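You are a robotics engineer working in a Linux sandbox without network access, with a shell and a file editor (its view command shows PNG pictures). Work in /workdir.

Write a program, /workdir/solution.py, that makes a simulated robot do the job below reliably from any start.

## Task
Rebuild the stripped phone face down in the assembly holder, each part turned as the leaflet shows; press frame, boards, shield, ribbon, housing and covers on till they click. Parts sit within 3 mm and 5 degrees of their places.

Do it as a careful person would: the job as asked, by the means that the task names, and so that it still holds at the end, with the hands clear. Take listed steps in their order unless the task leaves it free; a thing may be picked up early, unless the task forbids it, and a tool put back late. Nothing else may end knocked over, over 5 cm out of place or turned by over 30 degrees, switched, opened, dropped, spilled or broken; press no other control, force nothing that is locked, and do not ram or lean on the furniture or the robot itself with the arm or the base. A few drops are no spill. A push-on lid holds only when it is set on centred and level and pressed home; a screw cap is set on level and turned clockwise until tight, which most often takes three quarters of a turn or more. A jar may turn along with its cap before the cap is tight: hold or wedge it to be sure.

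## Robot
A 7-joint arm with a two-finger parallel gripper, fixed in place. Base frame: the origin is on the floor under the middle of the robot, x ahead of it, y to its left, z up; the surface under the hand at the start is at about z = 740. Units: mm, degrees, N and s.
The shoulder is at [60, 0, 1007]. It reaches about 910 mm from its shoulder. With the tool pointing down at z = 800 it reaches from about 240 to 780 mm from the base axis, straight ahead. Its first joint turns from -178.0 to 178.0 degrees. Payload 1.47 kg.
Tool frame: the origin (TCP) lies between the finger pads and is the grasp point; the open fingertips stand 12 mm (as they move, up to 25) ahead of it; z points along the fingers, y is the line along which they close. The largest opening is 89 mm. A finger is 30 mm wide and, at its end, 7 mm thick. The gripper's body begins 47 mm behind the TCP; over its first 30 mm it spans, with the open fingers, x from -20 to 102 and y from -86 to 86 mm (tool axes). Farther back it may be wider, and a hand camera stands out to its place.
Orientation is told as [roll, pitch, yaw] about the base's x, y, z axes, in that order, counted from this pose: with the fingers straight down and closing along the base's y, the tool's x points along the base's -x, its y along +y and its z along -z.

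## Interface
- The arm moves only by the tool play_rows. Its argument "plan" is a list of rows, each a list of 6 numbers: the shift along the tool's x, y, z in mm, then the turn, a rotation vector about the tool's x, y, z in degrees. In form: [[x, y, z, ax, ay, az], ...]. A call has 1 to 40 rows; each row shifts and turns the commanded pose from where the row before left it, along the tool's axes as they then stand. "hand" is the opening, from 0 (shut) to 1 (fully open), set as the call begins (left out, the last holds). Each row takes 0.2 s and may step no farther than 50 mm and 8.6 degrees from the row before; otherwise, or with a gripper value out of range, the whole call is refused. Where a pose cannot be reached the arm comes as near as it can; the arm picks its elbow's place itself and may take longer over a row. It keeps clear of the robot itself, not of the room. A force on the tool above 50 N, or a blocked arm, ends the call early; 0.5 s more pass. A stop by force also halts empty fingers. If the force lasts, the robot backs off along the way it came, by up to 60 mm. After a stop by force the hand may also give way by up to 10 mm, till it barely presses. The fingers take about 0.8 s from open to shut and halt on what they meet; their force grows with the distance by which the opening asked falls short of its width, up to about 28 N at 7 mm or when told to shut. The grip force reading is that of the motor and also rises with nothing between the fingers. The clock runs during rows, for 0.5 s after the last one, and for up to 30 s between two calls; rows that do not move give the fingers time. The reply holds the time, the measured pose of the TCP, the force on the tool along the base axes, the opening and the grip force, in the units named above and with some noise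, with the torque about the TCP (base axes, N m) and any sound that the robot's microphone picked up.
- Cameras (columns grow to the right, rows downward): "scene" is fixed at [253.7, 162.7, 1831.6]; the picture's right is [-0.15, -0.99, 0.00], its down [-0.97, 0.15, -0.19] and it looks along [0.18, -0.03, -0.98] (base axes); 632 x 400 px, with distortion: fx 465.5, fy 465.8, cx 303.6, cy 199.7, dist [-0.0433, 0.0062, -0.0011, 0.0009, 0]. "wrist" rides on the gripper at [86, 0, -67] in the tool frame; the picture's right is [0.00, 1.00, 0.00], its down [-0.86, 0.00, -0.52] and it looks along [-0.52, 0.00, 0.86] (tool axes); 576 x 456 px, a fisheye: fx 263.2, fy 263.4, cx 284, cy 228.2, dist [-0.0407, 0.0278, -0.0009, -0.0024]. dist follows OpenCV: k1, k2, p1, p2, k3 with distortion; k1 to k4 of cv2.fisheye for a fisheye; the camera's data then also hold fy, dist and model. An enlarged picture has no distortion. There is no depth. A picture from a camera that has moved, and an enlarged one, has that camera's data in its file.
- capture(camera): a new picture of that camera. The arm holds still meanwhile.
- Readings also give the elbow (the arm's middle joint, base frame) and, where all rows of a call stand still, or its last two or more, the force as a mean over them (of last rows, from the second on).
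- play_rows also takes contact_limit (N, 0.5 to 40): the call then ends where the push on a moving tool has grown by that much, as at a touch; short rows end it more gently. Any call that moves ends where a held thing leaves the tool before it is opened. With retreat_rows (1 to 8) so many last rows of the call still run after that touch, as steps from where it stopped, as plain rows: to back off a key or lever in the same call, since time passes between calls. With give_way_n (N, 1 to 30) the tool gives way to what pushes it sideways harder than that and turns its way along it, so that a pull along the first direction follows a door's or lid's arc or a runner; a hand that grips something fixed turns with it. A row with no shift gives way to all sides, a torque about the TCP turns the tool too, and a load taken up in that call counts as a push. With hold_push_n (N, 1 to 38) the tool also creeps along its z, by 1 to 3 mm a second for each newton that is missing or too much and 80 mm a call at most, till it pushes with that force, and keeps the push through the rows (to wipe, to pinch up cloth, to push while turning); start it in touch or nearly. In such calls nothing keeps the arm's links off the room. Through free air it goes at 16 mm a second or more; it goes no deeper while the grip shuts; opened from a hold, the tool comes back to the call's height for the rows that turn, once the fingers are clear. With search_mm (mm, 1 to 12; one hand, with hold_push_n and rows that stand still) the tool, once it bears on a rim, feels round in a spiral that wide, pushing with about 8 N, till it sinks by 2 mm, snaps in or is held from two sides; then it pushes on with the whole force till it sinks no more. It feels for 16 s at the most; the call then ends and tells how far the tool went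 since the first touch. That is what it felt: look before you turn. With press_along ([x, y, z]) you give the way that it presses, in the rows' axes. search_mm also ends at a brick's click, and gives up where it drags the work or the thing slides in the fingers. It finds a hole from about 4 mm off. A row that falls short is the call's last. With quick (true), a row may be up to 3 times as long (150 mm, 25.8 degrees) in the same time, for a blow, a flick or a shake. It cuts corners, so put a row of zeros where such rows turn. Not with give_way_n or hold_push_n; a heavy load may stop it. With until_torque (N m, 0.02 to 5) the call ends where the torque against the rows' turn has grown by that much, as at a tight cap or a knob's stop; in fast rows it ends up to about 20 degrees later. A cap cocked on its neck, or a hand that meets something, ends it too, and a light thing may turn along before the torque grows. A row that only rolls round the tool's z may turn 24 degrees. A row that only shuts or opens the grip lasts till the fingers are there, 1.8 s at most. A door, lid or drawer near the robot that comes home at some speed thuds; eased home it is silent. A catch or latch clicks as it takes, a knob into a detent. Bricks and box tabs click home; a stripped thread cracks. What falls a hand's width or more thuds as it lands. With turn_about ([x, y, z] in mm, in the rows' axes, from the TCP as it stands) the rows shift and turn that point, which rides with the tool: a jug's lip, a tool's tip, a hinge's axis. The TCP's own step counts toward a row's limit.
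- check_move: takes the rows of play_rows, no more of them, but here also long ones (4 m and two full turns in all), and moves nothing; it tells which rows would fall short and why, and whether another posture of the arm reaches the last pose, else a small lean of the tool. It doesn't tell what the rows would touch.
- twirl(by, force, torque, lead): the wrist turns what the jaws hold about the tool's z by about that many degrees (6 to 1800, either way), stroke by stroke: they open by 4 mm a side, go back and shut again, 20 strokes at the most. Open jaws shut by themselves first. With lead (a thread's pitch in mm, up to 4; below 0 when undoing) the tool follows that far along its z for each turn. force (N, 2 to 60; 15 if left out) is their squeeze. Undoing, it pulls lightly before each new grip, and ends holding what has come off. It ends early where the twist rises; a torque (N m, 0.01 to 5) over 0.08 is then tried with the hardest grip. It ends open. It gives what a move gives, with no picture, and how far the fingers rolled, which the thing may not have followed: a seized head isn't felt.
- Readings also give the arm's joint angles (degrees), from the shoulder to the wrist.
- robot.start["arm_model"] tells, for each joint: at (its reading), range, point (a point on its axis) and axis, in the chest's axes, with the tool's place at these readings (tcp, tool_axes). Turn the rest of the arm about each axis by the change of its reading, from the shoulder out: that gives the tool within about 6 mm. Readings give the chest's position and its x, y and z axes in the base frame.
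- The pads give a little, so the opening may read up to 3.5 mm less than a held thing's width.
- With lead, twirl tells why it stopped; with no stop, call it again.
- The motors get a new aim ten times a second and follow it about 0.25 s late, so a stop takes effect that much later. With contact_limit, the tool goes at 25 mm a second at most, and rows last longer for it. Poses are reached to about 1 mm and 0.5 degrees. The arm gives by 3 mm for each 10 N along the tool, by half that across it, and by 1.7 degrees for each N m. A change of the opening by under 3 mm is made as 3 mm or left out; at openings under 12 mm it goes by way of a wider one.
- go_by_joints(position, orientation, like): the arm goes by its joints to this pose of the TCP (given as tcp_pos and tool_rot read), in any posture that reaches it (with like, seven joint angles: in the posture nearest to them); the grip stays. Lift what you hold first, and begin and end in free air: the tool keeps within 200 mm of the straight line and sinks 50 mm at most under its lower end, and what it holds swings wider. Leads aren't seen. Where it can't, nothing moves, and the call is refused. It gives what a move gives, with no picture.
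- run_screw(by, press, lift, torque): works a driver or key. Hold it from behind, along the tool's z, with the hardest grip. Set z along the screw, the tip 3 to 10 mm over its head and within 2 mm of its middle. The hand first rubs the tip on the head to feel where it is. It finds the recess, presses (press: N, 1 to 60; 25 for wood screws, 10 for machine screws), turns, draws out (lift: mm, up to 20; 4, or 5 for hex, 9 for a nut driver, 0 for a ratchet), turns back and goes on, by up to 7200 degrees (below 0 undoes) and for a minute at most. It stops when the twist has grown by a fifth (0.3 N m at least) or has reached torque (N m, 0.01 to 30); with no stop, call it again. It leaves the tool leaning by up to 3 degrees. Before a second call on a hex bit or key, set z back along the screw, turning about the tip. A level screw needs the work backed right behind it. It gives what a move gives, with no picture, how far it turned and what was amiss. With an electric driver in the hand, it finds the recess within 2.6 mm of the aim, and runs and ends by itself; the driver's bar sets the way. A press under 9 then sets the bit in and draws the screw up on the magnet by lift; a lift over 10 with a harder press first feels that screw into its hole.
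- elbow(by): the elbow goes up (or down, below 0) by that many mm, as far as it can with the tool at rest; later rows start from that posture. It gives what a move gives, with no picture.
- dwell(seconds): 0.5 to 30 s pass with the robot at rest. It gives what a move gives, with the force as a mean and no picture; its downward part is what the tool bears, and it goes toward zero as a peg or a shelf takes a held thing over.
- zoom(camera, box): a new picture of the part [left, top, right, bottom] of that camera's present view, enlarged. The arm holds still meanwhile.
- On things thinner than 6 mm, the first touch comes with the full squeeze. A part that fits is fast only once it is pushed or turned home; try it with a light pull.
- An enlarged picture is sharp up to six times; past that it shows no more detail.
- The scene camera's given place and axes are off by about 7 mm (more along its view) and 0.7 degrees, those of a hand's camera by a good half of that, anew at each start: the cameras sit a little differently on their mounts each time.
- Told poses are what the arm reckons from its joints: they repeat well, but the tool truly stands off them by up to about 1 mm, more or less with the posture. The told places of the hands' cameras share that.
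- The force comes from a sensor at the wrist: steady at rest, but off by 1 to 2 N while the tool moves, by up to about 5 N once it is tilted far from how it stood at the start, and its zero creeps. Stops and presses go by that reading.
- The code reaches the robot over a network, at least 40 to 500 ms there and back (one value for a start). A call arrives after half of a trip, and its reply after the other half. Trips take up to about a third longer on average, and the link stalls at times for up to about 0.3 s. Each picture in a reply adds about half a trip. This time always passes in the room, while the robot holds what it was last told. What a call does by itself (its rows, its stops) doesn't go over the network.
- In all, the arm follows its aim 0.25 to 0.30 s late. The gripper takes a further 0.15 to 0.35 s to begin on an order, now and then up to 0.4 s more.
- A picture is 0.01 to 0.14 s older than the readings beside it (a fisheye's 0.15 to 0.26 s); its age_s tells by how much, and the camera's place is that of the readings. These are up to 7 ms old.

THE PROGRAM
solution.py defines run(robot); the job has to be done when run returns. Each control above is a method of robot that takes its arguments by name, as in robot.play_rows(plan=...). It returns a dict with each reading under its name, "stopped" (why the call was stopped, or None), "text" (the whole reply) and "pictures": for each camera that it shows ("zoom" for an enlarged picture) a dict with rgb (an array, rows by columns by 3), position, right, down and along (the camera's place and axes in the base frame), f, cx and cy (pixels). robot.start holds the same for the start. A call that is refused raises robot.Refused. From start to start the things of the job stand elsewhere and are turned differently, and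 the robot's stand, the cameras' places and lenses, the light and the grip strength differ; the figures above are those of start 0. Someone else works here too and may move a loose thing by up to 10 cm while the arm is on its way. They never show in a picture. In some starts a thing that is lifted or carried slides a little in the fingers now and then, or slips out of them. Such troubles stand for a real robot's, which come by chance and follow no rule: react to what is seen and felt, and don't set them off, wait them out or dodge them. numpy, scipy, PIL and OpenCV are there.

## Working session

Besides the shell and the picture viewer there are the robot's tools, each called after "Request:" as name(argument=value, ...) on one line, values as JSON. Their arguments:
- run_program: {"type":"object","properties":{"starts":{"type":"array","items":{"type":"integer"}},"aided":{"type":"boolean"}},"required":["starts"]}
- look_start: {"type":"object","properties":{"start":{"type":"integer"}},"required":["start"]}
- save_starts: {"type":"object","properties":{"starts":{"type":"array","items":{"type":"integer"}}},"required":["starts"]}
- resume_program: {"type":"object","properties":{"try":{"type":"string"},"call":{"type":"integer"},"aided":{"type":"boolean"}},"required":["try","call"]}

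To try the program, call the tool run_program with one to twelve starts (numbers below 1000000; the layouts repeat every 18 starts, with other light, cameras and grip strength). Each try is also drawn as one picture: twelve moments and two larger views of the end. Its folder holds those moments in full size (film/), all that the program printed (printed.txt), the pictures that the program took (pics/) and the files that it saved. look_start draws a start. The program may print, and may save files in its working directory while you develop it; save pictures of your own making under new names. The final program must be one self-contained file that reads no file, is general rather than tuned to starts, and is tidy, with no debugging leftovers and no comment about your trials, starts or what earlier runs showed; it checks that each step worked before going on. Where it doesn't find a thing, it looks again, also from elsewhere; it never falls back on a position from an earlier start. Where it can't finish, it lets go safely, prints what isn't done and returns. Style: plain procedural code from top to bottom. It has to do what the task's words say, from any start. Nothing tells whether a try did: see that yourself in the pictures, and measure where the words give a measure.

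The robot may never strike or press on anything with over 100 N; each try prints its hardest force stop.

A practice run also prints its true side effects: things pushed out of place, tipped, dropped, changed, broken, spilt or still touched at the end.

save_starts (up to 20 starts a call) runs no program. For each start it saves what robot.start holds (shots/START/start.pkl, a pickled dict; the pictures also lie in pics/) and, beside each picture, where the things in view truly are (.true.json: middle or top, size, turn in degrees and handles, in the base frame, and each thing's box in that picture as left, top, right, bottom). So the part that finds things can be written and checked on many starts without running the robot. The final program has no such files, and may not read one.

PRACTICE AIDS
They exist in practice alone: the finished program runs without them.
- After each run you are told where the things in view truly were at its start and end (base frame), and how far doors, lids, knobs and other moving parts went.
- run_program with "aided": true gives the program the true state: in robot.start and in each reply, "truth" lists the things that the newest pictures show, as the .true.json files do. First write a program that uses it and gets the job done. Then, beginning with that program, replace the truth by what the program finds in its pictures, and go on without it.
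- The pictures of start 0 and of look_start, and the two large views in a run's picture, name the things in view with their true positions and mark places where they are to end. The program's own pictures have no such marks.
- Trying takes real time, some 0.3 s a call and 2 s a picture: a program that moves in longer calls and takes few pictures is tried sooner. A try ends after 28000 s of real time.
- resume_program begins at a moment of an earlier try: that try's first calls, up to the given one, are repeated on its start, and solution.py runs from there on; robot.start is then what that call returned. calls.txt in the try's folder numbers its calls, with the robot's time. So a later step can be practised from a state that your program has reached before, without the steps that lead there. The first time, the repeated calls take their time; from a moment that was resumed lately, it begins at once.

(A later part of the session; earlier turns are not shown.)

```bash
cd /workdir && cat src/c_geo.py src/d_vision.py
```

```text
# ---------------------------------------------------------------- geometry

def pose(x=0.0, y=0.0, z=0.0, yaw=0.0, pitch=0.0, roll=0.0):
    out = np.eye(4)
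    out[:3, :3] = Rotation.from_euler("xyz", [pitch, roll, yaw], degrees=True).as_matrix()
    out[:3, 3] = x, y, z
    return out


def nudge(six):
    """The pose of a small shift (mm) and turn (rotation vector, radians)."""
    out = np.eye(4)
    out[:3, :3] = Rotation.from_rotvec(six[3:]).as_matrix()
    out[:3, 3] = six[:3]
    return out


def turn_of(frame):
    return Rotation.from_matrix(frame[:3, :3]).as_rotvec()


def inverse(frame):
    return np.linalg.inv(frame)


def apply(frame, points):
    return np.asarray(points, float) @ frame[:3, :3].T + frame[:3, 3]


def wrap(angle, period=360.0):
    return (angle + period / 2) % period - period / 2


def yaw_of(frame):
    return np.degrees(np.arctan2(frame[1, 0], frame[0, 0]))


def tilt_of(frame):
    return np.degrees(np.arccos(min(1.0, frame[2, 2])))


def level(frame):
    return pose(*frame[:3, 3], yaw_of(frame))


def at_height(frame, z):
    out = frame.copy()
    out[2, 3] = z
    return out


def raised(frame, by):
    return at_height(frame, frame[2, 3] + by)


def apart(a, b):
    """The level distance between two poses."""
    return float(np.linalg.norm(a[:2, 3] - b[:2, 3]))


def corners(xs, ys, zs):
    return np.array([(x, y, z) for x in xs for y in ys for z in zs], float)


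def polar(frame):
    """Bearing and distance from the shoulder, and the hand's twist from camera outward."""
    dx, dy = frame[:2, 3] - SHOULDER
    bearing = np.degrees(np.arctan2(dy, dx))
    return bearing, np.hypot(dx, dy), wrap(yaw_of(frame) + 90 - bearing)


def from_polar(bearing, radius, twist, z):
    x, y = SHOULDER + radius * np.array([np.cos(np.radians(bearing)), np.sin(np.radians(bearing))])
    return pose(x, y, z, bearing + twist - 90)


def lead(opening):
    return float(np.interp(opening, LEAD[:, 0], LEAD[:, 1]))


# ---------------------------------------------------------------- the arm

def note(job, reply):
    """Keeps the readings of a reply."""
    tool = np.eye(4)
    tool[:3, :3] = pose(0, 0, 0, *np.array(reply["tool_rot"])[[2, 0, 1]])[:3, :3] @ TOOL_DOWN
    tool[:3, 3] = reply["tcp_pos"]
    job.hand = tool @ HAND_TO_TOOL
    job.opening = reply["opening"]
    job.reply = reply
    return reply


def path(start, end, step, turn):
    """Poses from start to end, round the shoulder and never through the wrist's end stop."""
    def numbers(frame):
        return np.r_[polar(frame), frame[2, 3], turn_of(inverse(level(frame)) @ frame)]

    a, b = numbers(start), numbers(end)
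    d = b - a
    length = np.linalg.norm([np.radians(d[0]) * max(a[1], b[1]), d[1], d[3]])
    angle = abs(d[0] + d[2]) + np.degrees(np.linalg.norm(d[4:]))
    count = int(np.ceil(max(length / step, angle / turn, 1e-3)))
    pace = np.ones(count) if count < 3 else np.r_[0.3, 0.7, np.ones(count - 1), 0.7, 0.3]
    stages = [a + d * share for share in np.cumsum(pace) / pace.sum()]
    return [from_polar(*s[:4]) @ nudge(np.r_[0, 0, 0, s[4:]]) for s in stages]


def rows_for(start, poses):
    """The rows that lead through the poses, in the tenths that the arm takes, and where each ends."""
    rows, ends = [], [start]
    for target in poses:
        step = HAND_TO_TOOL @ inverse(ends[-1]) @ target @ HAND_TO_TOOL
        shift, turn = step[:3, 3].round(1), np.degrees(turn_of(step)).round(1)
        rows.append(np.r_[shift, turn].tolist())
        ends.append(ends[-1] @ HAND_TO_TOOL @ nudge(np.r_[shift, np.radians(turn)]) @ HAND_TO_TOOL)
    return rows, ends


def stopping_point(job, ends):
    """Where along the rows the commanded pose was left by a stop."""
    points = [a @ nudge(share * np.r_[(inverse(a) @ b)[:3, 3], turn_of(inverse(a) @ b)])
              for a, b in zip(ends, ends[1:]) for share in np.linspace(0, 1, 11)]
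    nearest = min(points, key=lambda point: np.linalg.norm(point[:3] - job.hand[:3]))
    return nearest if "row's line" in job.reply["stopped"] else job.hand.copy()


def move(job, *targets, step=45.0, turn=8.0, rest=1, opening=None, **options):
    """Takes the hand through the targets. Returns False where it was stopped or fell short."""
    poses, last = [], job.aim
    for target in targets:
        poses += ([last] if poses else []) + path(last, target, step, turn)
        last = target
    poses += [last] * rest
    if opening is not None:
        options["hand"] = float(np.clip(opening / FULL_OPENING, 0, 1))
    for first in range(0, len(poses), 40):
        rows, ends = rows_for(job.aim, poses[first:first + 40])
        if note(job, job.robot.play_rows(plan=rows, **options))["stopped"]:
            job.aim = stopping_point(job, ends)
            return False
        job.aim = ends[-1]
    if np.linalg.norm(job.hand[:3, 3] - job.aim[:3, 3]) > 15:
        job.aim = job.hand.copy()
        return False
    return True


def touch(job, target, force=2.0, step=1.5):
    """Creeps toward the target till the hand meets something. Returns the height there, or None."""
    move(job, target, step=step, rest=0, contact_limit=force)
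    return job.hand[2, 3] if job.reply["stopped"] else None


def take_posture(job, target):
    """Goes by the joints to the posture with the elbow up and the wrist midway in its range."""
    tool = target @ HAND_TO_TOOL
    angles = Rotation.from_matrix(tool[:3, :3] @ TOOL_DOWN).as_euler("xyz", degrees=True)
    bearing, _, twist = polar(target)
    note(job, job.robot.go_by_joints(position=tool[:3, 3].tolist(), orientation=angles.tolist(),
                                     like=[float(bearing), 10, 0, 100, 0, 60, float(-twist)]))
    job.aim = job.hand.copy()


# ---------------------------------------------------------------- pictures

def camera_of(picture):
    out = np.eye(4)
    axes = np.stack([picture["right"], picture["down"], picture["along"]], 1)
    out[:3, :3] = Rotation.from_matrix(axes).as_matrix()
    out[:3, 3] = picture["position"]
    return out


def camera_pose(job, view):
    return view.told @ job.mount


def project(job, view, points):
    local = apply(inverse(camera_pose(job, view)), points)
    return view.centre + view.f * local[..., :2] / np.maximum(local[..., 2:], 1.0)


def look(job, points):
    """An enlarged wrist picture that holds these points, or None where they are out of view."""
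    fisheye = job.fisheye
    local = apply(inverse(job.hand @ job.nominal @ job.mount), points)
    off_axis = np.maximum(np.linalg.norm(local[:, :2], axis=1), 1e-6)
    angle = np.arctan2(off_axis, local[:, 2])
    bent = angle * np.polyval(np.r_[fisheye["dist"][::-1], 1], angle ** 2)
    pixels = [fisheye["cx"], fisheye["cy"]] + fisheye["f"] * local[:, :2] * (bent / off_axis)[:, None]
    limit = np.array(fisheye["rgb"].shape[1::-1]) - 1
    low, high = np.clip(pixels.min(0), 0, limit), np.clip(pixels.max(0), 0, limit)
    if (high - low).min() < 4:
        return None
    half = np.maximum((high - low) / 2, [48, 36])
    middle = np.clip((high + low) / 2, half, limit - half)
    window = [int(round(v)) for v in np.r_[middle - half, middle + half]]
    picture = job.robot.zoom(camera="wrist", box=window)["pictures"]["zoom"]
    view = SimpleNamespace(rgb=picture["rgb"], told=camera_of(picture), f=picture["f"],
                           centre=np.array([picture["cx"], picture["cy"]]), hand=job.hand.copy(),
                           opening=job.opening)
    blot_hand(job, view)
    return view


def blot(job, view, frame, xs, ys, zs):
    """Marks what a block hides in the picture."""
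    pixels = np.clip(project(job, view, apply(frame, corners(xs, ys, zs))), -2e4, 2e4)
    cv2.fillConvexPoly(view.free, cv2.convexHull(pixels.astype(np.int32)), 0)


def blot_hand(job, view):
    view.free = np.ones(view.rgb.shape[:2], np.uint8)
    half, tip = view.opening / 2, -lead(view.opening)
    for side in (-1, 1):
        blot(job, view, view.hand, side * np.array([half - 0.6, half + 8.5]), (-16, 14), (tip, tip + 42))
        blot(job, view, view.hand, side * np.array([half + 5, half + 16]), (-12, 12), (tip + 16, tip + 42))
    view.free[max(0, int(view.centre[1] + view.f * np.tan(np.radians(26)))):] = 0


# ---------------------------------------------------------------- finding a part roughly

def trace(outline, step):
    """Points along a rounded outline, and the outward normals there."""
    radius, inner = outline.radius, outline.half - outline.radius
    points, normals = [], []
    for quarter in range(4):
        normal = np.array([np.cos(quarter * np.pi / 2), np.sin(quarter * np.pi / 2)]).round()
        along = np.array([-normal[1], normal[0]])
        half = max(abs(along) @ inner - 0.2, 0)
        count = int(np.ceil(2 * half / step))
        for share in (np.arange(count) + 0.5) / max(count, 1):
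            points.append(normal * (abs(normal) @ inner + radius) + along * half * (2 * share - 1))
            normals.append(normal)
        count = int(np.ceil(np.pi / 2 * radius / step)) if radius > 0.7 or not inner.any() else 0
        for angle in (quarter + (np.arange(count) + 0.5) / max(count, 1)) * np.pi / 2:
            normals.append(np.array([np.cos(angle), np.sin(angle)]))
            points.append(inner * (normal + along) + radius * normals[-1])
    return np.array(points) + outline.middle, np.array(normals)


def edge_model(outlines, step):
    """Rows of point, normal, the side from which it shows (0 for any) and the outline's number."""
    rows = []
    for number, outline in enumerate(outlines):
        points, normals = trace(outline, step)
        feet = [(outline.z - abs(outline.wall), np.sign(outline.wall))] if outline.wall else []
        for z, side in [(outline.z, 0)] + feet:
            fill = np.ones((len(points), 1))
            rows.append(np.hstack([points, z * fill, normals, 0 * fill, side * fill, number * fill]))
    return np.vstack(rows)


def depth_inside(outline, points):
    """How far the points lie inside an outline (below 0 outside it)."""
    beyond = np.abs(points[..., :2] - outline.middle) - outline.half + outline.radius
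    return outline.radius - np.linalg.norm(np.maximum(beyond, 0), axis=-1) - np.minimum(beyond.max(-1), 0)


def colour_model(thing, blur):
    """Points spread over a part's top, and the colours that they should show."""
    across = [np.linspace(-half + blur, half - blur, 23) for half in thing.size[:2] / 2]
    points = corners(*across, [0])
    colours, solid = np.zeros((len(points), 3)), depth_inside(thing.outlines[0], points) > 0.9 * blur
    for outline in thing.outlines:
        depth = depth_inside(outline, points)
        if outline.colour is None:
            solid &= depth < -blur
        else:
            cover = np.clip(0.5 + depth / blur / 2, 0, 1)[:, None]
            colours = colours * (1 - cover) + cover * outline.colour
            points[depth > 0, 2] = outline.z
    return points[solid], colours[solid]


def likeness(seen, wanted):
    """How alike two lists of colours are (1 at the most), whatever the exposure."""
    def features(colours):
        red, green, blue = (colours / (colours.mean() + 25)).T
        shade = (red + green + blue) / 3
        return np.r_[shade - shade.mean(), red - green, blue - green]

    a, b, noise = features(seen.astype(float)), features(wanted), len(seen) * 0.13 ** 2
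    return (a @ b + noise) / np.sqrt((a @ a + noise) * (b @ b + noise))


def facing(model, eye):
    """Which of the model's points show from an eye, given in the model's frame."""
    toward = eye - model[:, :3]
    slope = (toward * model[:, 3:6]).sum(1) / toward[:, 2]
    return (model[:, 6] == 0) | (slope * model[:, 6] > 0.3)


def plan_view(job, views, plane, half, scale, sharp=False):
    """The plane seen from above: its colours, and a field of the directions of its edges."""
    size = (2 * np.ceil(np.array(half) * scale)).astype(int) + 1
    to_plane = np.array([[1, 0, -(size[0] // 2)], [0, 1, -(size[1] // 2)], [0, 0, scale]])
    colours = np.zeros((size[1], size[0], 3), np.uint8)
    field = np.zeros((size[1], size[0], 2), np.float32)
    best = np.zeros((size[1], size[0]), np.float32)
    for view in views:
        local = inverse(camera_pose(job, view)) @ plane
        pinhole = np.array([[view.f, 0, view.centre[0]], [0, view.f, view.centre[1]], [0, 0, 1]])
        warp = pinhole @ local[:3, [0, 1, 3]] @ to_plane
        flags = cv2.INTER_LINEAR | cv2.WARP_INVERSE_MAP
        blur = max(0.3, 0.4 * view.f / max(local[2, 3], 50) / scale)
        rgb = cv2.warpPerspective(cv2.GaussianBlur(view.rgb, (0, 0), blur), warp, tuple(size), flags=flags,
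                                  borderMode=cv2.BORDER_REPLICATE)
        inside = cv2.distanceTransform(np.pad(view.free, 1), cv2.DIST_L1, 3)[1:-1, 1:-1]
        inside = cv2.warpPerspective(inside, warp, tuple(size), flags=flags)
        shade = cv2.GaussianBlur(np.log(rgb.astype(np.float32) + 40), (0, 0), 0.7)
        gx, gy = cv2.Sobel(shade, -1, 1, 0, scale=0.125), cv2.Sobel(shade, -1, 0, 1, scale=0.125)
        xx, yy, xy = (gx * gx).sum(2), (gy * gy).sum(2), (gx * gy).sum(2)
        strongest = (cv2.dilate(xx + yy, np.ones((3, 3))) if sharp else xx + yy) + 0.03 ** 2
        better = inside > best
        field[better] = (np.dstack([xx - yy, 2 * xy]) / strongest[..., None])[better]
        colours[better], best[better] = rgb[better], inside[better]
    return colours, field, best > 0


def search(job, views, thing, plane, reach, swing, scale, count=1):
    """The best matches (score, pose) of a part within reach (mm) and swing (degrees) of a pose."""
    radius = np.linalg.norm(thing.size[:2]) / 2
    margin = int(np.ceil((radius + 5) * scale))
    near, sharp = np.max(reach) < 60, np.max(reach) < 2
    colours, field, seen = plan_view(job, views, plane, np.ones(2) * reach + margin / scale, scale, sharp)
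    eye = apply(inverse(plane), camera_pose(job, views[0])[:3, 3])

    def cells_of(points):
        flat = points[:, :2] + (points[:, :2] - eye[:2]) * points[:, 2:] / (eye[2] - points[:, 2:])
        return np.round(flat * scale).astype(int)

    model = edge_model([o for o in thing.outlines if o.half.min() * scale > 1.4 and (near or o.z < 4)], 0.7 / scale)
    swing = min(swing, thing.period / 2)
    steps = int(np.ceil(2 * swing / np.degrees((1.0 if sharp else 1.8) / (radius * scale))))
    best, best_yaw = np.float32(-1), 0.0
    for yaw in ((np.arange(steps) + 0.5) / steps * 2 - 1) * swing:
        turned = pose(yaw=yaw)
        shown = model[facing(model, apply(inverse(turned), eye)) & (near | (model[:, 6] == 0))]
        cells = np.clip(cells_of(apply(turned, shown[:, :3])) + margin, 0, 2 * margin)
        nx, ny, _ = apply(turned, shown[:, 3:6]).T
        number = shown[:, 7].astype(int)
        weights = np.bincount(number)[number] ** -0.3
        template = np.zeros((2 * margin + 1, 2 * margin + 1, 2), np.float32)
        np.add.at(template, (cells[:, 1], cells[:, 0]),
                  np.c_[nx * nx - ny * ny, 2 * nx * ny] * (weights / weights.sum())[:, None])
        score = cv2.matchTemplate(field, template, cv2.TM_CCORR)
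        best, best_yaw = np.maximum(best, score), np.where(score > best, yaw, best_yaw)
    peaks = np.argwhere(best >= cv2.dilate(best, np.ones((margin // 6 * 2 + 3,) * 2)))
    spots, wanted = colour_model(thing, max(0.5, 1.1 / scale))
    found = []
    for row, column in peaks[np.argsort(-best[tuple(peaks.T)])[:300]]:
        x, y = (np.array([column, row]) - np.array(best.shape[::-1]) // 2) / scale
        local = pose(x, y, 0, best_yaw[row, column])
        limit = np.array(seen.shape[::-1]) - 1
        cells = tuple(np.clip(cells_of(apply(local, spots)) + limit // 2, 0, limit).T[::-1])
        shown = seen[cells]
        if shown.mean() > 0.15:
            score = best[row, column] / max(shown.mean(), 0.7) * likeness(colours[cells][shown], wanted[shown])
            found.append((score, plane @ local))
    return sorted(found, key=lambda match: -match[0])[:count]


def spot(job, view, thing, guess, reach, swing):
    """The best match (score, pose) near a guess, to a fraction of a millimetre."""
    radius = np.linalg.norm(thing.size[:2]) / 2
    stages = [(1.8, max(1.0, 60 / radius), min(5.0, 240 / radius))]
    if reach > 2:
        stages.insert(0, (reach, swing, min(3.0, 70 / radius)))
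    score = 0.0
    for reach, swing, scale in stages:
        matches = search(job, [view], thing, guess, reach, swing, scale)
        if not matches:
            return 0.0, guess
        score, guess = max(score, matches[0][0]), matches[0][1]
    return score, guess


# ---------------------------------------------------------------- measuring a part closely

def find_edges(job, view, model, frame, reach):
    """Looks across each edge of the model for the picture's edge, within reach (mm).

    Returns the model rows that should show, whether each was found, and for each the pixel where
    it lies, the direction across it, and the pixels to a millimetre in that direction.
    """
    model = model[facing(model, apply(inverse(frame), camera_pose(job, view)[:3, 3]))]
    pixels = project(job, view, apply(frame, model[:, :3]))
    cells = np.round(pixels).astype(int)
    inside = ((cells > 3) & (cells < np.array(view.free.shape[::-1]) - 4)).all(1)
    inside[inside] = view.free[cells[inside, 1], cells[inside, 0]] > 0
    model, pixels = model[inside], pixels[inside]
    if not len(model):
        return model, np.zeros(0, bool), pixels, pixels, np.zeros(0)
    along = project(job, view, apply(frame, model[:, :3] + 0.1 * np.cross([0, 0, 1], model[:, 3:6]))) - pixels
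    along /= np.linalg.norm(along, axis=1)[:, None]
    across = np.c_[along[:, 1], -along[:, 0]]
    outward = project(job, view, apply(frame, model[:, :3] + 0.1 * model[:, 3:6])) - pixels
    scale = np.abs((outward * across).sum(1)) / 0.1
    span = int(np.ceil(2 * reach * np.median(scale))) + 8
    offsets = np.arange(-span, span + 1) / 2
    spots = (pixels[:, None, None] + across[:, None, None] * offsets[:, None, None]
             + along[:, None, None] * np.array([-2.0, -1, 0, 1, 2])[:, None])
    spots = spots.reshape(len(model), -1, 2).astype(np.float32)
    profile = cv2.remap(view.rgb.astype(np.float32), spots[..., 0], spots[..., 1], cv2.INTER_LINEAR,
                        borderMode=cv2.BORDER_REPLICATE).reshape(len(model), -1, 5, 3).mean(2)
    rise = np.linalg.norm(profile[:, 6:] + profile[:, 5:-1] + profile[:, 4:-2]
                          - profile[:, 2:-4] - profile[:, 1:-5] - profile[:, :-6], axis=2) / 3
    before, middle, after, offsets = rise[:, :-2], rise[:, 1:-1], rise[:, 2:], offsets[4:-4]
    width = np.maximum(reach * scale, 1.2)[:, None]
    merit = (np.sqrt(middle) * (middle >= np.maximum(before, after)) * (middle > 8)
             * np.exp(-(offsets / width) ** 2) * (np.abs(offsets) < 1.2 * width))
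    pick = np.arange(len(model)), merit.argmax(1)
    curve = np.minimum(before[pick] - 2 * middle[pick] + after[pick], -1e-6)
    offset = offsets[pick[1]] + np.clip(0.25 * (before[pick] - after[pick]) / curve, -0.5, 0.5)
    return model, merit[pick] > 0, pixels + across * offset[:, None], across, scale


def misfit(job, view, frame, edges):
    """How far the found edges lie from the model (mm), and how that varies with part and camera."""
    model, found, pixels, across, scale = (item[edges[1]] for item in edges)
    to_camera = inverse(camera_pose(job, view)) @ frame
    local = apply(to_camera, model[:, :3])
    rays = local[:, :2] / local[:, 2:]
    error = ((pixels - view.centre - view.f * rays) * across).sum(1) / scale
    slope = np.c_[across, -(across * rays).sum(1)] * (view.f / local[:, 2] / scale)[:, None]
    own = slope @ to_camera[:3, :3]
    return error, np.c_[own, np.cross(model[:, :3], own)], -np.c_[slope, np.cross(local, slope)]


def refine(job, views, outlines, guess, spread, reach=0.8):
    """Fits a pose to the pictures. spread tells how far off it may be: sideways, in height, tilt and yaw.

    Returns the pose and the share of the model's edges that the pictures bear out.
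    """
    model = edge_model(outlines, np.clip(sum(o.half.sum() for o in outlines) / 150, 0.25, 1.2))
    prior = np.r_[spread[0], spread[0], spread[1], np.radians([spread[2], spread[2], spread[3]])] ** -2.0
    frame, share = guess, 0.0
    for width in np.geomspace(reach, 0.3, 5):
        edges = [find_edges(job, view, model, frame, width) for view in views]
        for _ in range(4):
            fits = [misfit(job, view, frame, found) for view, found in zip(views, edges)]
            error, slopes = np.concatenate([fit[0] for fit in fits]), np.vstack([fit[1] for fit in fits])
            if len(error) < 12:
                return guess, 0.0
            weights = 1 / (1 + (error / (0.4 * width)) ** 2) * min(1, 60 / len(error)) / (0.2 * width) ** 2
            drift = inverse(guess) @ frame
            pull = prior * np.r_[drift[:3, 3], turn_of(drift)]
            step = np.linalg.solve(slopes.T * weights @ slopes + np.diag(prior), slopes.T @ (weights * error) - pull)
            frame = frame @ nudge(step)
        share = (np.abs(error - slopes @ step) < 0.25).sum() / sum(len(found[0]) for found in edges)
    return frame, share
```

```bash
cd /workdir && cat src/e_survey.py src/f_handle.py src/g_run.py
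```

```text
# ---------------------------------------------------------------- the lie of the land

def overview(job, bearing):
    """Looks at a sector of the table from high up."""
    move(job, at_height(level(job.aim), max(job.aim[2, 3], TABLE + 150)),
         from_polar(bearing, 480, 0, TABLE + 330) @ pose(pitch=13), rest=2, opening=FULL_OPENING)
    ground = from_polar(bearing, 0, 0, TABLE + 15)
    tiles = [((-240, 5), (500, 770)), ((-5, 240), (500, 770)), ((-170, 5), (230, 510)), ((-5, 170), (230, 510))]
    views = [look(job, apply(ground, corners(xs, ys, [0]))) for xs, ys in tiles]
    job.sectors[bearing] = [view for view in views if view]


def candidates(job, thing, z, count=4):
    """Where a part may lie, by the overviews, the likeliest first."""
    scale = min(1.6, 36 / (np.linalg.norm(thing.size[:2]) / 2))
    found = []
    for bearing, views in job.sectors.items():
        found += search(job, views, thing, from_polar(bearing, 510, 0, z), (250, 280), 180, scale, count)
    kept = []
    for score, frame in sorted(found, key=lambda match: -match[0]):
        if all(apart(frame, other) > 15 for _, other in kept):
            kept.append((score, frame))
    return kept[:count]


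def find_holder(job):
    """Sweeps the table till the holder shows, and then covers the rests on both its sides."""
    best = (0.0, None)
    for bearing in (0, 32, 64, -32, 96, -64):
        overview(job, bearing)
        plane = from_polar(bearing, 510, 0, TABLE + 10)
        best = max([best] + search(job, job.sectors[bearing], HOLDER, plane, (250, 280), 180, 0.4),
                   key=lambda match: match[0])
        if best[0] > 0.5:
            break
    if best[0] < 0.3:
        raise Trouble("the assembly holder wasn't found")
    job.holder = best[1]
    for bearing in (32, 64, 96, 0, -32, -64):
        if bearing not in job.sectors and abs(bearing - polar(job.holder)[0]) < 60:
            overview(job, bearing)


def table_map(job, half, scale):
    """Where the overviews show the bare green table, and where they show anything, round the holder."""
    views = [view for sector in job.sectors.values() for view in sector]
    colours, _, seen = plan_view(job, views, at_height(level(job.holder), TABLE), (half, half), scale)
    red, green, blue = np.moveaxis(colours.astype(float), 2, 0)
    return seen & (green > 1.2 * red) & (green > 0.98 * blue), seen


def find_leaflet(job):
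    """Finds the foot of the leaflet, which leans back behind the holder, and blots out its drawings."""
    half, scale = 600, 0.25
    bare, seen = table_map(job, half, scale)
    paper = np.where(bare, -1, seen).astype(np.float32)
    y, x = np.mgrid[-45:46:4, -242:243:4]
    template = np.where((np.abs(x) < 210) & (y > 0), 1.0, -1.0 * (y < 12) * (y > -25)).astype(np.float32)
    middle, best = half * scale, (-np.inf, None)
    for yaw in np.arange(-50, 50.1, 1.5):
        turned = cv2.warpAffine(paper, cv2.getRotationMatrix2D((middle, middle), yaw, 1), paper.shape[::-1])
        score = cv2.filter2D(turned, -1, template, borderType=cv2.BORDER_CONSTANT) / np.abs(template).sum()
        score[:int(middle + 95 * scale)] = -1
        _, top, _, (column, row) = cv2.minMaxLoc(score)
        if top > best[0]:
            best = top, pose(yaw=yaw) @ pose((column - middle) / scale, (row - middle) / scale)
    job.leaflet = at_height(level(job.holder), TABLE) @ best[1] @ pose(pitch=60) if best[0] > 0.5 else None
    return best[0]


def hide_leaflet(job):
    if job.leaflet is not None:
        for view in [view for sector in job.sectors.values() for view in sector]:
            blot(job, view, job.leaflet, (-215, 215), (8, 305), [0])


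def clear_of_leaflet(job, hand):
    if job.leaflet is None:
        return True
    body = np.vstack([corners((-35, 35), (104,), (45, 110)), corners((-88, 88), (-25, 25), (45, 110)),
                      corners((-55, 55), (-15, 15), [-25])])
    x, y, z = apply(inverse(job.leaflet) @ hand, body).T
    return not ((np.abs(x) < 235) & (y < 325) & (z < 12)).any()


def calibrate(job):
    """Finds how the wrist camera truly sits on the hand, from views of the holder all round."""
    facing_out = yaw_of(job.holder) - polar(job.holder)[0] + 90
    views, frames = [], []
    for x, y, z, twist in ((0, -70, 170, 0), (45, -45, 125, 0), (20, -20, 140, -80), (-45, -45, 125, 0),
                           (-20, -20, 140, 80)):
        hand = level(job.holder) @ pose(x, y, z, twist - wrap(facing_out))
        if not clear_of_leaflet(job, hand):
            hand = raised(hand, 60)
        move(job, hand, rest=2)
        view = look(job, apply(job.holder, corners((-62, 62), (-100, 100), [0])))
        tries = [spot(job, view, HOLDER, raised(job.holder, dz), 20, 6) for dz in ((0,) if views else (-9, -3, 3, 9))]
        frame = max(tries, key=lambda match: match[0])[1]
        frame, _ = refine(job, [view], HOLDER.outlines, frame, (5, 8, 1.5, 3), 3.0)
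        frame, share = refine(job, [view], HOLDER.outlines, frame, (5, 8, 1.5, 3))
        if share > 0.45:
            views.append(view)
            frames.append(frame)
            job.holder = frame
    if len(views) < 3:
        raise Trouble("the holder couldn't be measured")
    model = edge_model(HOLDER.outlines, 1.2)
    edges = [find_edges(job, view, model, frame, 0.4) for view, frame in zip(views, frames)]
    for width in (3, 3, 1, 1, 0.3, 0.3, 0.2, 0.2):
        fits = [misfit(job, view, job.holder, found) for view, found in zip(views, edges)]
        error, slopes = np.concatenate([f[0] for f in fits]), np.vstack([np.c_[f[1], f[2]] for f in fits])
        weights = 1 / (1 + (error / width) ** 2)
        error, weights = np.r_[error, TABLE + HOLDER.size[2] - job.holder[2, 3]], np.r_[weights, 100]
        slopes = np.vstack([slopes, np.eye(12)[2]])
        step = np.linalg.solve(slopes.T * weights @ slopes + 1e-2 * np.eye(12), slopes.T @ (weights * error))
        job.holder, job.mount = job.holder @ nudge(step[:6]), job.mount @ nudge(step[6:])
    job.log("calib", np.median(np.abs(error)), job.mount, job.holder, views=views, frame=job.holder, thing=HOLDER)


def feel_height(job):
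    """Touches the holder's pad, and so ties the heights that the camera sees to the fingertips."""
    pad = raised(level(job.holder), PAD_HEIGHT)
    above = pad @ pose(z=lead(12))
    move(job, raised(above, 40), opening=12)
    move(job, raised(above, 8), rest=3)
    if touch(job, raised(above, -30)) is None:
        raise Trouble("the holder's pad wasn't felt")
    offset = job.hand[2, 3] - lead(job.opening) - pad[2, 3]
    job.holder = raised(job.holder, offset)
    job.mount = inverse(job.nominal) @ pose(z=offset) @ job.nominal @ job.mount
    move(job, raised(above, 45))
    return offset


def covers(thing, frame, point, margin=0.0):
    """Whether a part that lies at this pose comes within margin of the point, seen from above."""
    return depth_inside(thing.outlines[0], apply(inverse(level(frame)), point)) > -margin


def list_guesses(job, things):
    """Lists where these parts may lie. A match that is just a detail of a larger thing counts less."""
    for thing in sorted(things, key=lambda item: -item.size[0] * item.size[1]):
        larger = [(HOLDER, job.holder)] + [
            (stage.part, job.guesses[stage.part.name][0]) for stage in STAGES
            if job.guesses.get(stage.part.name) and np.prod(stage.part.size[:2]) > np.prod(thing.size[:2])]
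        matches = [(score * (0.6 if any(covers(*other, frame[:3, 3]) for other in larger) else 1.0), frame)
                   for score, frame in candidates(job, thing, TABLE + 16, 6)]
        matches.sort(key=lambda match: -match[0])
        job.guesses[thing.name] = [frame for score, frame in matches[:4] if score > 0.5 * matches[0][0]]
        job.log("guesses", thing.name, [(round(float(s), 2), *f[:2, 3].round().tolist(), round(yaw_of(f))) for s, f in matches[:3]])


def survey(job):
    take_posture(job, from_polar(0, 480, 0, TABLE + 330))
    find_holder(job)
    find_leaflet(job)
    calibrate(job)
    job.log("felt", feel_height(job), job.mount, job.holder)
    job.log("leaflet", find_leaflet(job), job.leaflet)
    hide_leaflet(job)
    list_guesses(job, [stage.part for stage in STAGES])


# ---------------------------------------------------------------- getting about

def reachable(job, hand):
    _, radius, twist = polar(hand)
    return 235 < radius < 716 and abs(twist) < 150 and clear_of_leaflet(job, hand)


def travel(job, target, **options):
    """Goes to the target by way of a height that clears the holder's pins, and round the leaflet."""
    height = max(TABLE + 72, min(job.aim[2, 3], target[2, 3]))
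    start, end = (at_height(frame, max(frame[2, 3], height)) for frame in (job.aim, target))
    stops = [start, end]
    middle = (np.array(polar(start)) + polar(end)) / 2
    for inward in (40, 80, 120, 160):
        if all(clear_of_leaflet(job, frame) for a, b in zip(stops, stops[1:]) for frame in path(a, b, 20, 8)[1:-1]):
            break
        stops = [start, from_polar(middle[0], max(middle[1] - inward, 260), middle[2], height), end]
    stops = stops[int(start[2, 3] == job.aim[2, 3]):] + [target] * int(end[2, 3] != target[2, 3])
    return move(job, *stops, **options)


def settle(job, target, point, tolerance):
    """Brings a point that rides with the hand onto its place, to a tolerance in x, y, z and yaw.

    The arm halts up to half a millimetre off and skips smaller steps, so it goes out and back
    along each axis that is off, and comes down afresh, till the readings agree.
    """
    tilt = inverse(level(target)) @ target
    for attempt in range(24):
        error = np.r_[apply(target, point) - apply(job.hand, point), wrap(yaw_of(target) - yaw_of(job.hand))]
        off = np.abs(error) > np.array(tolerance) * (1 + attempt / 20)
        if not off.any():
            break
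        x, y, z, yaw = np.r_[job.aim[:3, 3], yaw_of(job.aim)] + off * error * np.where(np.abs(error) > 0.8, 1, 0.25)
        swing = 2.2 + attempt * 0.37 % 0.9
        dx, dy, _, turn = off * swing * (-1) ** attempt
        stops = [pose(x + dx, y + dy, z + swing, yaw + turn / 2), pose(x, y, z + swing, yaw), pose(x, y, z, yaw)]
        if not move(job, *[stop @ tilt for stop in stops], rest=0):
            return False
    job.log("settle", attempt, error)
    return True


def grips(job, stage, frame):
    """The poses (in the part's frame, at the fingertips) by which the hand can take a part, best first."""
    thing = stage.part
    turns = np.arange(0, 360, max(thing.period, 30))
    options = []
    for shift in stage.shifts:
        for turn in turns:
            grip = pose(yaw=turn) @ pose(0, shift, -stage.depth)
            hand = level(frame) @ grip @ pose(z=lead(thing.size[0]))
            if reachable(job, hand):
                options.append((abs(shift) * 10 + abs(polar(hand)[2]), turn, shift))
    return [(turn, shift) for _, turn, shift in sorted(options)]


# ---------------------------------------------------------------- looking at a part

def look_at(job, thing, frame, margin):
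    half = thing.size[:2] / 2 + margin
    return look(job, apply(frame, corners((-half[0], half[0]), (-half[1], half[1]), [0])))


def crossing(job, views, frames):
    """The point nearest to the lines of sight from the cameras through these poses."""
    normal, right = np.zeros((3, 3)), np.zeros(3)
    for view, frame in zip(views, frames):
        ray = frame[:3, 3] - camera_pose(job, view)[:3, 3]
        across = np.eye(3) - np.outer(ray, ray) / (ray @ ray)
        normal, right = normal + across, right + across @ frame[:3, 3]
    return np.linalg.solve(normal, right)


def viewpoint(job, frame, height, twists):
    """A pose of the hand over a thing from which the camera sees it, at the first twist that will do."""
    bearing, radius, _ = polar(frame)
    for higher in (0, 40, 80):
        for twist in twists:
            hand = from_polar(bearing, np.clip(radius, 245, 705), twist, frame[2, 3] + height + higher)
            if reachable(job, hand):
                return hand
    return None


def sight(job, stage, guess, reach, swing):
    """Measures a part near a guess, from two sides. Returns its pose, or None where it isn't there."""
    thing = stage.part
    twist = wrap(polar(guess)[2], max(thing.period, 30))
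    twist = np.clip(twist, -80, 80)
    side = -1 if twist > 0 else 1
    views, frames = [], []
    for height, twists in ((65, twist + side * np.array([70, -70, 110])), (50, twist + side * np.array([0, -30, -60]))):
        hand = viewpoint(job, at_height(guess, max(guess[2, 3], TABLE + 16)), height, twists)
        if hand is None:
            return None
        travel(job, hand, opening=FULL_OPENING, rest=2)
        view = look_at(job, thing, guess, reach)
        if view is None:
            return None
        score, guess = spot(job, view, thing, level(guess), reach, swing)
        job.log("spot", thing.name, score, guess)
        if score < 0.12:
            return None
        views.append(view)
        frames.append(guess)
        reach, swing = min(reach, 14), min(swing, 10)
    guess[:3, 3] = crossing(job, views, frames)
    frames = [spot(job, view, thing, guess, 1.8, 3)[1] for view in views]
    guess = frames[1]
    guess[:3, 3] = crossing(job, views, frames)
    frame, share = refine(job, views, thing.outlines, guess, (3, 3, 5, 5))
    job.log("sight", thing.name, share, frame, views=views, frame=frame, thing=thing)
    return frame if share > 0.5 else None


def locate(job, stage):
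    """Finds a part where it was last seen, or else looks over the table anew."""
    name = stage.part.name
    for attempt in range(3):
        for guess in job.guesses[name]:
            frame = sight(job, stage, guess, 22, 25)
            if frame is not None:
                job.guesses[name] = [frame]
                return frame
        if attempt < 2:
            bearings = sorted(job.sectors)
            job.sectors = {}
            for bearing in bearings:
                overview(job, bearing + (12, -20)[attempt])
            hide_leaflet(job)
            list_guesses(job, [stage.part])
    raise Trouble(f"the {name} wasn't found")


def see_held(job, stage, held):
    """Measures how a part sits in the hand. Returns its pose in the hand's frame, or None."""
    thing = stage.part
    guess = job.hand @ held
    view = look_at(job, thing, guess, 6)
    score, frame = spot(job, view, thing, guess, 4, 2)
    guess[:3, 3] = frame[:3, 3]
    frame, share = refine(job, [view], thing.outlines, guess, (3, 0.15, 1.5, 0.5))
    job.log("held", thing.name, score, share, inverse(job.hand) @ frame, views=[view], frame=frame, thing=thing)
    return inverse(job.hand) @ frame if share > 0.45 else None


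def see_base(job, stage, held):
    """Measures anew the thing by which a part is aligned. Returns the part's seat."""
    base, frame = stage.on, job.placed.get(stage.on.name, job.holder)
    seat = seat_of(job, stage)
    view = look_at(job, stage.part, seat, 22 if base is not HOLDER else 30)
    later = list(job.placed)[list(job.placed).index(base.name) + 1:] if base is not HOLDER else list(job.placed)
    hiding = [(other.part, job.placed[other.part.name]) for other in STAGES if other.part.name in later]
    for thing, place in hiding + [(stage.part, job.hand @ held)]:
        half = thing.size[:2] / 2 + 0.9
        blot(job, view, place, (-half[0], half[0]), (-half[1], half[1]), (-thing.size[2], 0.3))
    fitted, share = refine(job, [view], base.outlines, frame, (0.5, 0.25, 0.05, 0.05))
    moved = fitted @ inverse(frame) @ seat
    job.log("base", base.name, share, inverse(seat) @ moved, views=[view], frame=fitted, thing=base)
    return moved if share > 0.4 else seat


def seat_of(job, stage):
    """Where a part belongs, by the pose of the thing that it is aligned on."""
    if stage.on is HOLDER:
        return job.holder @ pose(z=PAD_HEIGHT) @ pose(*stage.seat)
    base = next(other for other in STAGES if other.part is stage.on)
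    return job.placed[stage.on.name] @ inverse(pose(*base.seat)) @ pose(*stage.seat)


# ---------------------------------------------------------------- handling a part

def set_opening(job, opening):
    return move(job, rest=5, opening=opening)


def pick(job, stage, frame):
    """Takes a part by its sides. Returns its pose in the hand's frame, or None."""
    thing, width = stage.part, stage.part.size[0]
    options = grips(job, stage, frame)
    if not options:
        raise Trouble(f"the {thing.name} is out of reach")
    turn, shift = options[0]
    frame = level(frame) @ pose(yaw=turn)
    hand = frame @ pose(-job.midline, shift, lead(width - 1) - stage.depth)
    travel(job, raised(hand, stage.depth + 8), opening=width + 7)
    if not (touch(job, hand, 2.0, 3.0) is None and settle(job, hand, (0, 0, -lead(width)), (9, 9, 0.25, 9))):
        return None
    set_opening(job, max(width - 12, 0))
    held = pose(job.midline, -shift, frame[2, 3] - job.hand[2, 3])
    job.log("gripped", job.opening, job.reply["finger_force"], job.reply["ft_force"], held)
    if not width - 4.5 < job.opening < width + 2.5:
        return None
    see_held(job, stage, held)
    move(job, raised(job.aim, 8), step=4, rest=0)
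    return held


def place(job, stage, held):
    """Sets the held part onto its seat and lets go. Returns whether it got there."""
    thing = stage.part
    seat = level(seat_of(job, stage))
    over = seat @ inverse(level(held))
    travel(job, over @ pose(0, 0 if stage.on is HOLDER else -14, 20), step=35, rest=2)
    held = see_held(job, stage, held)
    if held is None:
        return False
    job.midline = held[0, 3]
    seat = level(see_base(job, stage, held))
    over = seat @ inverse(level(held))
    entry = 12 if stage.on is HOLDER else 6
    move(job, raised(over, entry + 8), raised(over, entry), rest=0)
    slack = 0.3 if stage.on is HOLDER else 0.15
    settle(job, raised(over, entry), held[:3, 3], (slack, slack, 9, 12 / thing.size[1]))
    below = -2
    touch(job, at_height(job.aim, over[2, 3] + below), 2.0, 1.5)
    job.log("down", bool(job.reply["stopped"]), inverse(seat) @ job.hand @ held, job.reply["ft_force"])
    see_held(job, stage, held)
    set_opening(job, thing.size[0] + 3.5)
    move(job, raised(job.aim, 18), step=6, rest=0)
    return True


def press(job, stage, frame):
    """Pushes a part home with the shut fingers."""
    for x, y in stage.press:
        hand = level(frame) @ pose(x - job.midline, y, lead(0))
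        travel(job, raised(hand, 20), opening=0, rest=3)
        move(job, raised(hand, 6))
        job.log("touch", touch(job, raised(hand, -6)) - hand[2, 3])
        for force in (16, 20, 24, 30, 36):
            touch(job, raised(job.aim, -16), force, 1.0)
            job.log("press", force, job.hand[2, 3] - hand[2, 3], job.reply["ft_force"])
            if "snap" in job.reply["text"]:
                break
        move(job, raised(hand, 20), step=10)


def mount(job, stage):
    name = stage.part.name
    for attempt in range(3):
        frame = locate(job, stage)
        seat = seat_of(job, stage)
        if apart(frame, seat) < 3:
            break
        held = pick(job, stage, frame)
        if held is None:
            move(job, raised(job.aim, 2), rest=4, opening=stage.part.size[0] + 7)
            stage.depth += 0.8
            continue
        if place(job, stage, held):
            job.guesses[name] = [seat]
    else:
        raise Trouble("lost " + name)
    job.log("placed", name, inverse(seat) @ frame)
    if stage.press:
        press(job, stage, frame)
        frame = sight(job, stage, seat, 6, 6)
        job.log("pressed", name, inverse(seat) @ frame)
    job.placed[name] = frame


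# ---------------------------------------------------------------- the job

def begin(robot):
    job = SimpleNamespace(robot=robot, fisheye=robot.start["pictures"]["wrist"], mount=np.eye(4), sectors={},
                          guesses={}, placed={}, leaflet=None, midline=0.0, log=LOG)
    note(job, robot.start)
    job.nominal = inverse(job.hand) @ camera_of(job.fisheye)
    return job
```

```bash
cd /workdir && for f in t_log.py t_first.py t_go.py resume.py mv.py sv.py dbg.py t_dead.py; do echo "=== $f"; cat work/$f; done; cat runs/023_start0/printed.txt | head -60; ls runs/022_start0 | head -30
```

```text
=== t_log.py


import pickle, os, traceback, copy
np.set_printoptions(precision=2, suppress=True, linewidth=200)
_L = dict(job=None, n=0, calls=0, lines=[])
def _fmt(a):
    if isinstance(a, np.ndarray) and a.shape == (4, 4):
        r = np.degrees(turn_of(inverse(level(a)) @ a))
        return '(%.2f %.2f %.2f | %.2f | %.1f %.1f)' % (*a[:3, 3], yaw_of(a), r[0], r[1])
    if isinstance(a, (float, np.floating)): return '%.2f' % a
    return str(a)
def LOG(*a, views=None, frame=None, thing=None):
    job = _L['job']; tag = ''
    if views is not None:
        _L['n'] += 1; tag = ' #%d' % _L['n']
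        pickle.dump(dict(views=[vars(v) for v in views], frame=frame, thing=thing.name, mount=job.mount, what=a[0]), open('v%03d.pkl' % _L['n'], 'wb'))
    with open('log.txt', 'a') as f: f.write('%4d %5.0f ' % (_L['calls'], job.reply['t']) + ' '.join(_fmt(x) for x in a) + tag + '\n')
class Spy:
    def __init__(s, r): s.r = r; s.start = r.start; s.Refused = r.Refused
    def __getattr__(s, n):
        def f(**k):
            out = getattr(s.r, n)(**k); _L['calls'] += 1
            if 'tcp_pos' in out:
                job = _L['job']
                with open('moves.pkl', 'ab') as fh: pickle.dump((_L['calls'], n, k, getattr(job, 'aim', None), {a: b for a, b in out.items() if a not in ('pictures', 'truth')}), fh)
                extra = [l for l in out['text'].split('\n') if ':' not in l or l.split(':')[0] not in ('t', 'tcp_pos', 'tool_rot', 'ft_force', 'wrist_torque', 'opening', 'finger_force', 'joint angles', 'elbow', 'chest position', 'chest axes', "joints allow a turn about the tool's z of")]
                extra = [l for l in extra if l and 'changed by as much as was asked' not in l and 'mean' not in l]
                if extra: LOG('TEXT', extra)
            return out
        return f
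def snapshot(job, name):
    d = {k: v for k, v in vars(job).items() if k not in ('robot', 'log', 'reply')}
    if name != 'survey': d['sectors'] = {b: [] for b in d['sectors']}
    pickle.dump(d, open('job_%s.pkl' % name.replace(' ', '_'), 'wb'))
    LOG('SNAP', name)
=== t_first.py
def run(robot):
    job = _L['job'] = begin(Spy(robot))
    try:
        survey(job); snapshot(job, 'survey')
        for stage in STAGES:
            mount(job, stage); snapshot(job, stage.part.name)
    except Exception:
        LOG(traceback.format_exc()[-600:])
=== t_go.py
def run(robot):
    job = restore(robot)
    try:
        for name in REDO:
            job.guesses[name] = [job.placed.pop(name)]
        for stage in STAGES:
            if stage.part.name not in job.placed:
                mount(job, stage); snapshot(job, stage.part.name)
    except Exception:
        LOG(traceback.format_exc()[-600:])
=== resume.py
"""usage: resume.py RUN NAME  -> writes work/t_state.py with the job state embedded"""
import sys,pickle,base64,zlib
sys.path.insert(0,'/workdir/work')
run,name=sys.argv[1:3]
d=pickle.load(open(f'/workdir/runs/{run}/job_{name}.pkl','rb'))
d['sectors']={b:[] for b in d['sectors']}
import numpy as np
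d.setdefault('midline',0.0);d['fisheye']=dict(d['fisheye']);d['fisheye']['rgb']=np.zeros_like(d['fisheye']['rgb'])
open('/workdir/work/t_state.py','w').write('\nimport base64,zlib\n_STATE=pickle.loads(zlib.decompress(base64.b64decode(%r)))\n'%base64.b64encode(zlib.compress(pickle.dumps(d))).decode()+'''
def restore(robot):
    job = _L['job'] = SimpleNamespace(robot=Spy(robot), log=LOG, **_STATE)
    note(job, robot.start)
    return job
''')
for l in open(f'/workdir/runs/{run}/log.txt'):
    if 'SNAP '+name.replace('_',' ') in l: print(l)
=== mv.py
import pickle,sys,numpy as np
def load(d):
    out=[]
    with open(d+'/moves.pkl','rb') as f:
        while True:
            try: out.append(pickle.load(f))
            except EOFError: break
    return out
if __name__=='__main__':
    a,b=int(sys.argv[2]),int(sys.argv[3])
    for c,n,k,aim,r in load(sys.argv[1]):
        if a<=c<=b:
            kk={x:y for x,y in k.items() if x!='plan'}
            print(c,n,len(k.get('plan',[])),kk,r['t'],r['tcp_pos'],r['tool_rot'],r['ft_force'],r['opening'],r['finger_force'],r['stopped'])
=== sv.py
"""usage: sv.py RUN n1 n2 ... : overlays of logged views"""
import sys;sys.path.insert(0,'/workdir/work')
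from dbg import *
run=sys.argv[1];ims=[];size=420
for a in sys.argv[2:]:
    if a.startswith('s='): size=int(a[2:]);continue
    raw=a.endswith('r');a=a.rstrip('r')
    d=pickle.load(open(glob.glob(f'/workdir/runs/{run}*/v{int(a):03d}.pkl')[0],'rb'));job=SimpleNamespace(mount=d['mount'])
    for v in d['views']:
        ims.append(label(overlay(job,SimpleNamespace(**v),BY[d['thing']].outlines,None if raw else d['frame'],size,crop=False),f"#{a} {d['what']} {d['thing']}"))
sheet(ims,min(len(ims),max(1,1300//size)))
=== dbg.py
import sys;sys.path.insert(0,'/workdir/work')
from core import *
import pickle,time,glob,json
np.set_printoptions(precision=2,suppress=True,linewidth=200)
BY={p.name:p for p in [s.part for s in STAGES]+[HOLDER]}
def fmt(T): 
    l=inverse(level(T))@T;r=np.degrees(turn_of(l))
    return '(%.2f %.2f %.2f | %.2f | %.1f %.1f)'%(*T[:3,3],yaw_of(T),r[0],r[1])
def overlay(job,view,outlines,T,size=576,gam=1.0,crop=True):
    k=2
    im=((view.rgb/255.)**gam*255).astype(np.uint8)
    im=cv2.resize(im,None,fx=k,fy=k,interpolation=cv2.INTER_CUBIC)
    fr=cv2.resize(view.free,None,fx=k,fy=k,interpolation=cv2.INTER_NEAREST)
    cs,_=cv2.findContours(1-fr,cv2.RETR_LIST,cv2.CHAIN_APPROX_SIMPLE);cv2.drawContours(im,cs,-1,(0,0,255),1)
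    if T is not None:
        m=edge_model(outlines,np.clip(sum(o.half.sum() for o in outlines) / 80, 0.4, 2))
        m2,ok,px,_,_=find_edges(job,view,m,T,.3)
        uv=(project(job,view,apply(T,m2[:,:3]))+.5)*k-.5
        for p,o in zip(uv,ok): cv2.circle(im,(int(round(p[0])),int(round(p[1]))),2,(0,255,0) if o else (255,0,0),-1)
        if crop and len(uv):
            c=(uv.min(0)+uv.max(0))/2;h=(uv.max(0)-uv.min(0)).max()*.7
            a=np.maximum(c-h,0).astype(int);b=(c+h).astype(int);im=im[a[1]:b[1],a[0]:b[0]]
    s=size/max(im.shape[:2]);im=cv2.resize(im,None,fx=s,fy=s,interpolation=cv2.INTER_AREA)
    o=np.zeros((size,size,3),np.uint8);o[:min(size,im.shape[0]),:min(size,im.shape[1])]=im[:size,:size];return o
def sheet(ims,cols,name='/workdir/work/t.png'):
    ims=list(ims)
    while len(ims)%cols: ims.append(np.zeros_like(ims[0]))
    cv2.imwrite(name,np.vstack([np.hstack(ims[i:i+cols]) for i in range(0,len(ims),cols)])[...,::-1])
def label(im,t):
    cv2.putText(im,t,(4,14),0,.45,(0,0,0),3);cv2.putText(im,t,(4,14),0,.45,(255,255,0),1);return im
import copy
def fit_outline(job,pairs,o,reaches=(1,.7,.5,.35,.3),side=0,fixz=False):
    """pairs: (view, frame). Fits middle, half, z of one outline."""
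    o=copy.deepcopy(o)
    if side==0: o.wall=0
    for w in reaches:
        m=edge_model([o],.4);A=[];b=[]
        if side: m=m[m[:,6]!=0]
        for v,T in pairs:
            e=find_edges(job,v,m,T,w)
            if not e[1].any(): continue
            er,J,_=misfit(job,v,T,e);n=e[0][e[1]][:,3:5];g=(J[:,:2]*n).sum(1)
            rnd=abs(o.half-o.radius).max()<1e-6
            A.append(np.c_[J[:,0],J[:,1],g*(1 if rnd else abs(n[:,0])),g*(0 if rnd else abs(n[:,1])),J[:,2]]);b.append(er)
        A=np.vstack(A);b=np.concatenate(b);x=np.zeros(5)
        pr=np.diag([1e4]*4+[.01]) if side else np.diag([.01]*4+[1e4 if fixz else .01])
        for _ in range(6):
            W=1/(1+((b-A@x)/(.3*w))**2);x=np.linalg.solve(A.T*W@A+pr,A.T@(W*b))
        o.middle+=x[:2]
        if rnd: o.half+=x[2];o.radius+=x[2]
        else: o.half+=x[2:4];o.radius=min(o.radius,o.half.min())
        if side: o.wall-=x[4]*np.sign(o.wall)
        else: o.z+=x[4]
    return o,'mid %s size %s z %.2f wall %.2f n %d mad %.3f'%(o.middle,2*o.half,o.z,o.wall,len(b),np.median(abs(b-A@x)))
ORDER=[s.part for s in STAGES]
=== t_dead.py
def run(robot):
  job = restore(robot)
  out = []
  try:
    for name in ('gold camera', 'large board', 'ear speaker', 'battery', 'gold camera', 'large board'):
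        g = job.guesses[name][0]
        th = [s.part for s in STAGES if s.part.name == name][0]
        for h, tw in ((65, 50), (50, -20)):
            travel(job, viewpoint(job, g, h, [tw]), opening=89, rest=0)
            h0 = job.hand.copy()
            vs = [look_at(job, th, g, 10) for _ in range(4)]
            move(job, rest=2)
            vs.append(look_at(job, th, g, 10))
            out.append((name, g, h0, job.hand.copy(), job.aim.copy(), [vars(v) for v in vs]))
    pickle.dump((job.mount, out), open('dead.pkl', 'wb'))
  except Exception:
    LOG(traceback.format_exc()[-600:])
calls.txt
film
film.png
job_battery.pkl
job_headphone_jack.pkl
job_loudspeaker.pkl
job_vibration_motor.pkl
log.txt
moves.pkl
pics
printed.txt
solution.py
v001.pkl
v002.pkl
v003.pkl
v004.pkl
v005.pkl
v006.pkl
v007.pkl
v008.pkl
v009.pkl
v010.pkl
v011.pkl
v012.pkl
v013.pkl
v014.pkl
v015.pkl
v016.pkl
v017.pkl
v018.pkl
```

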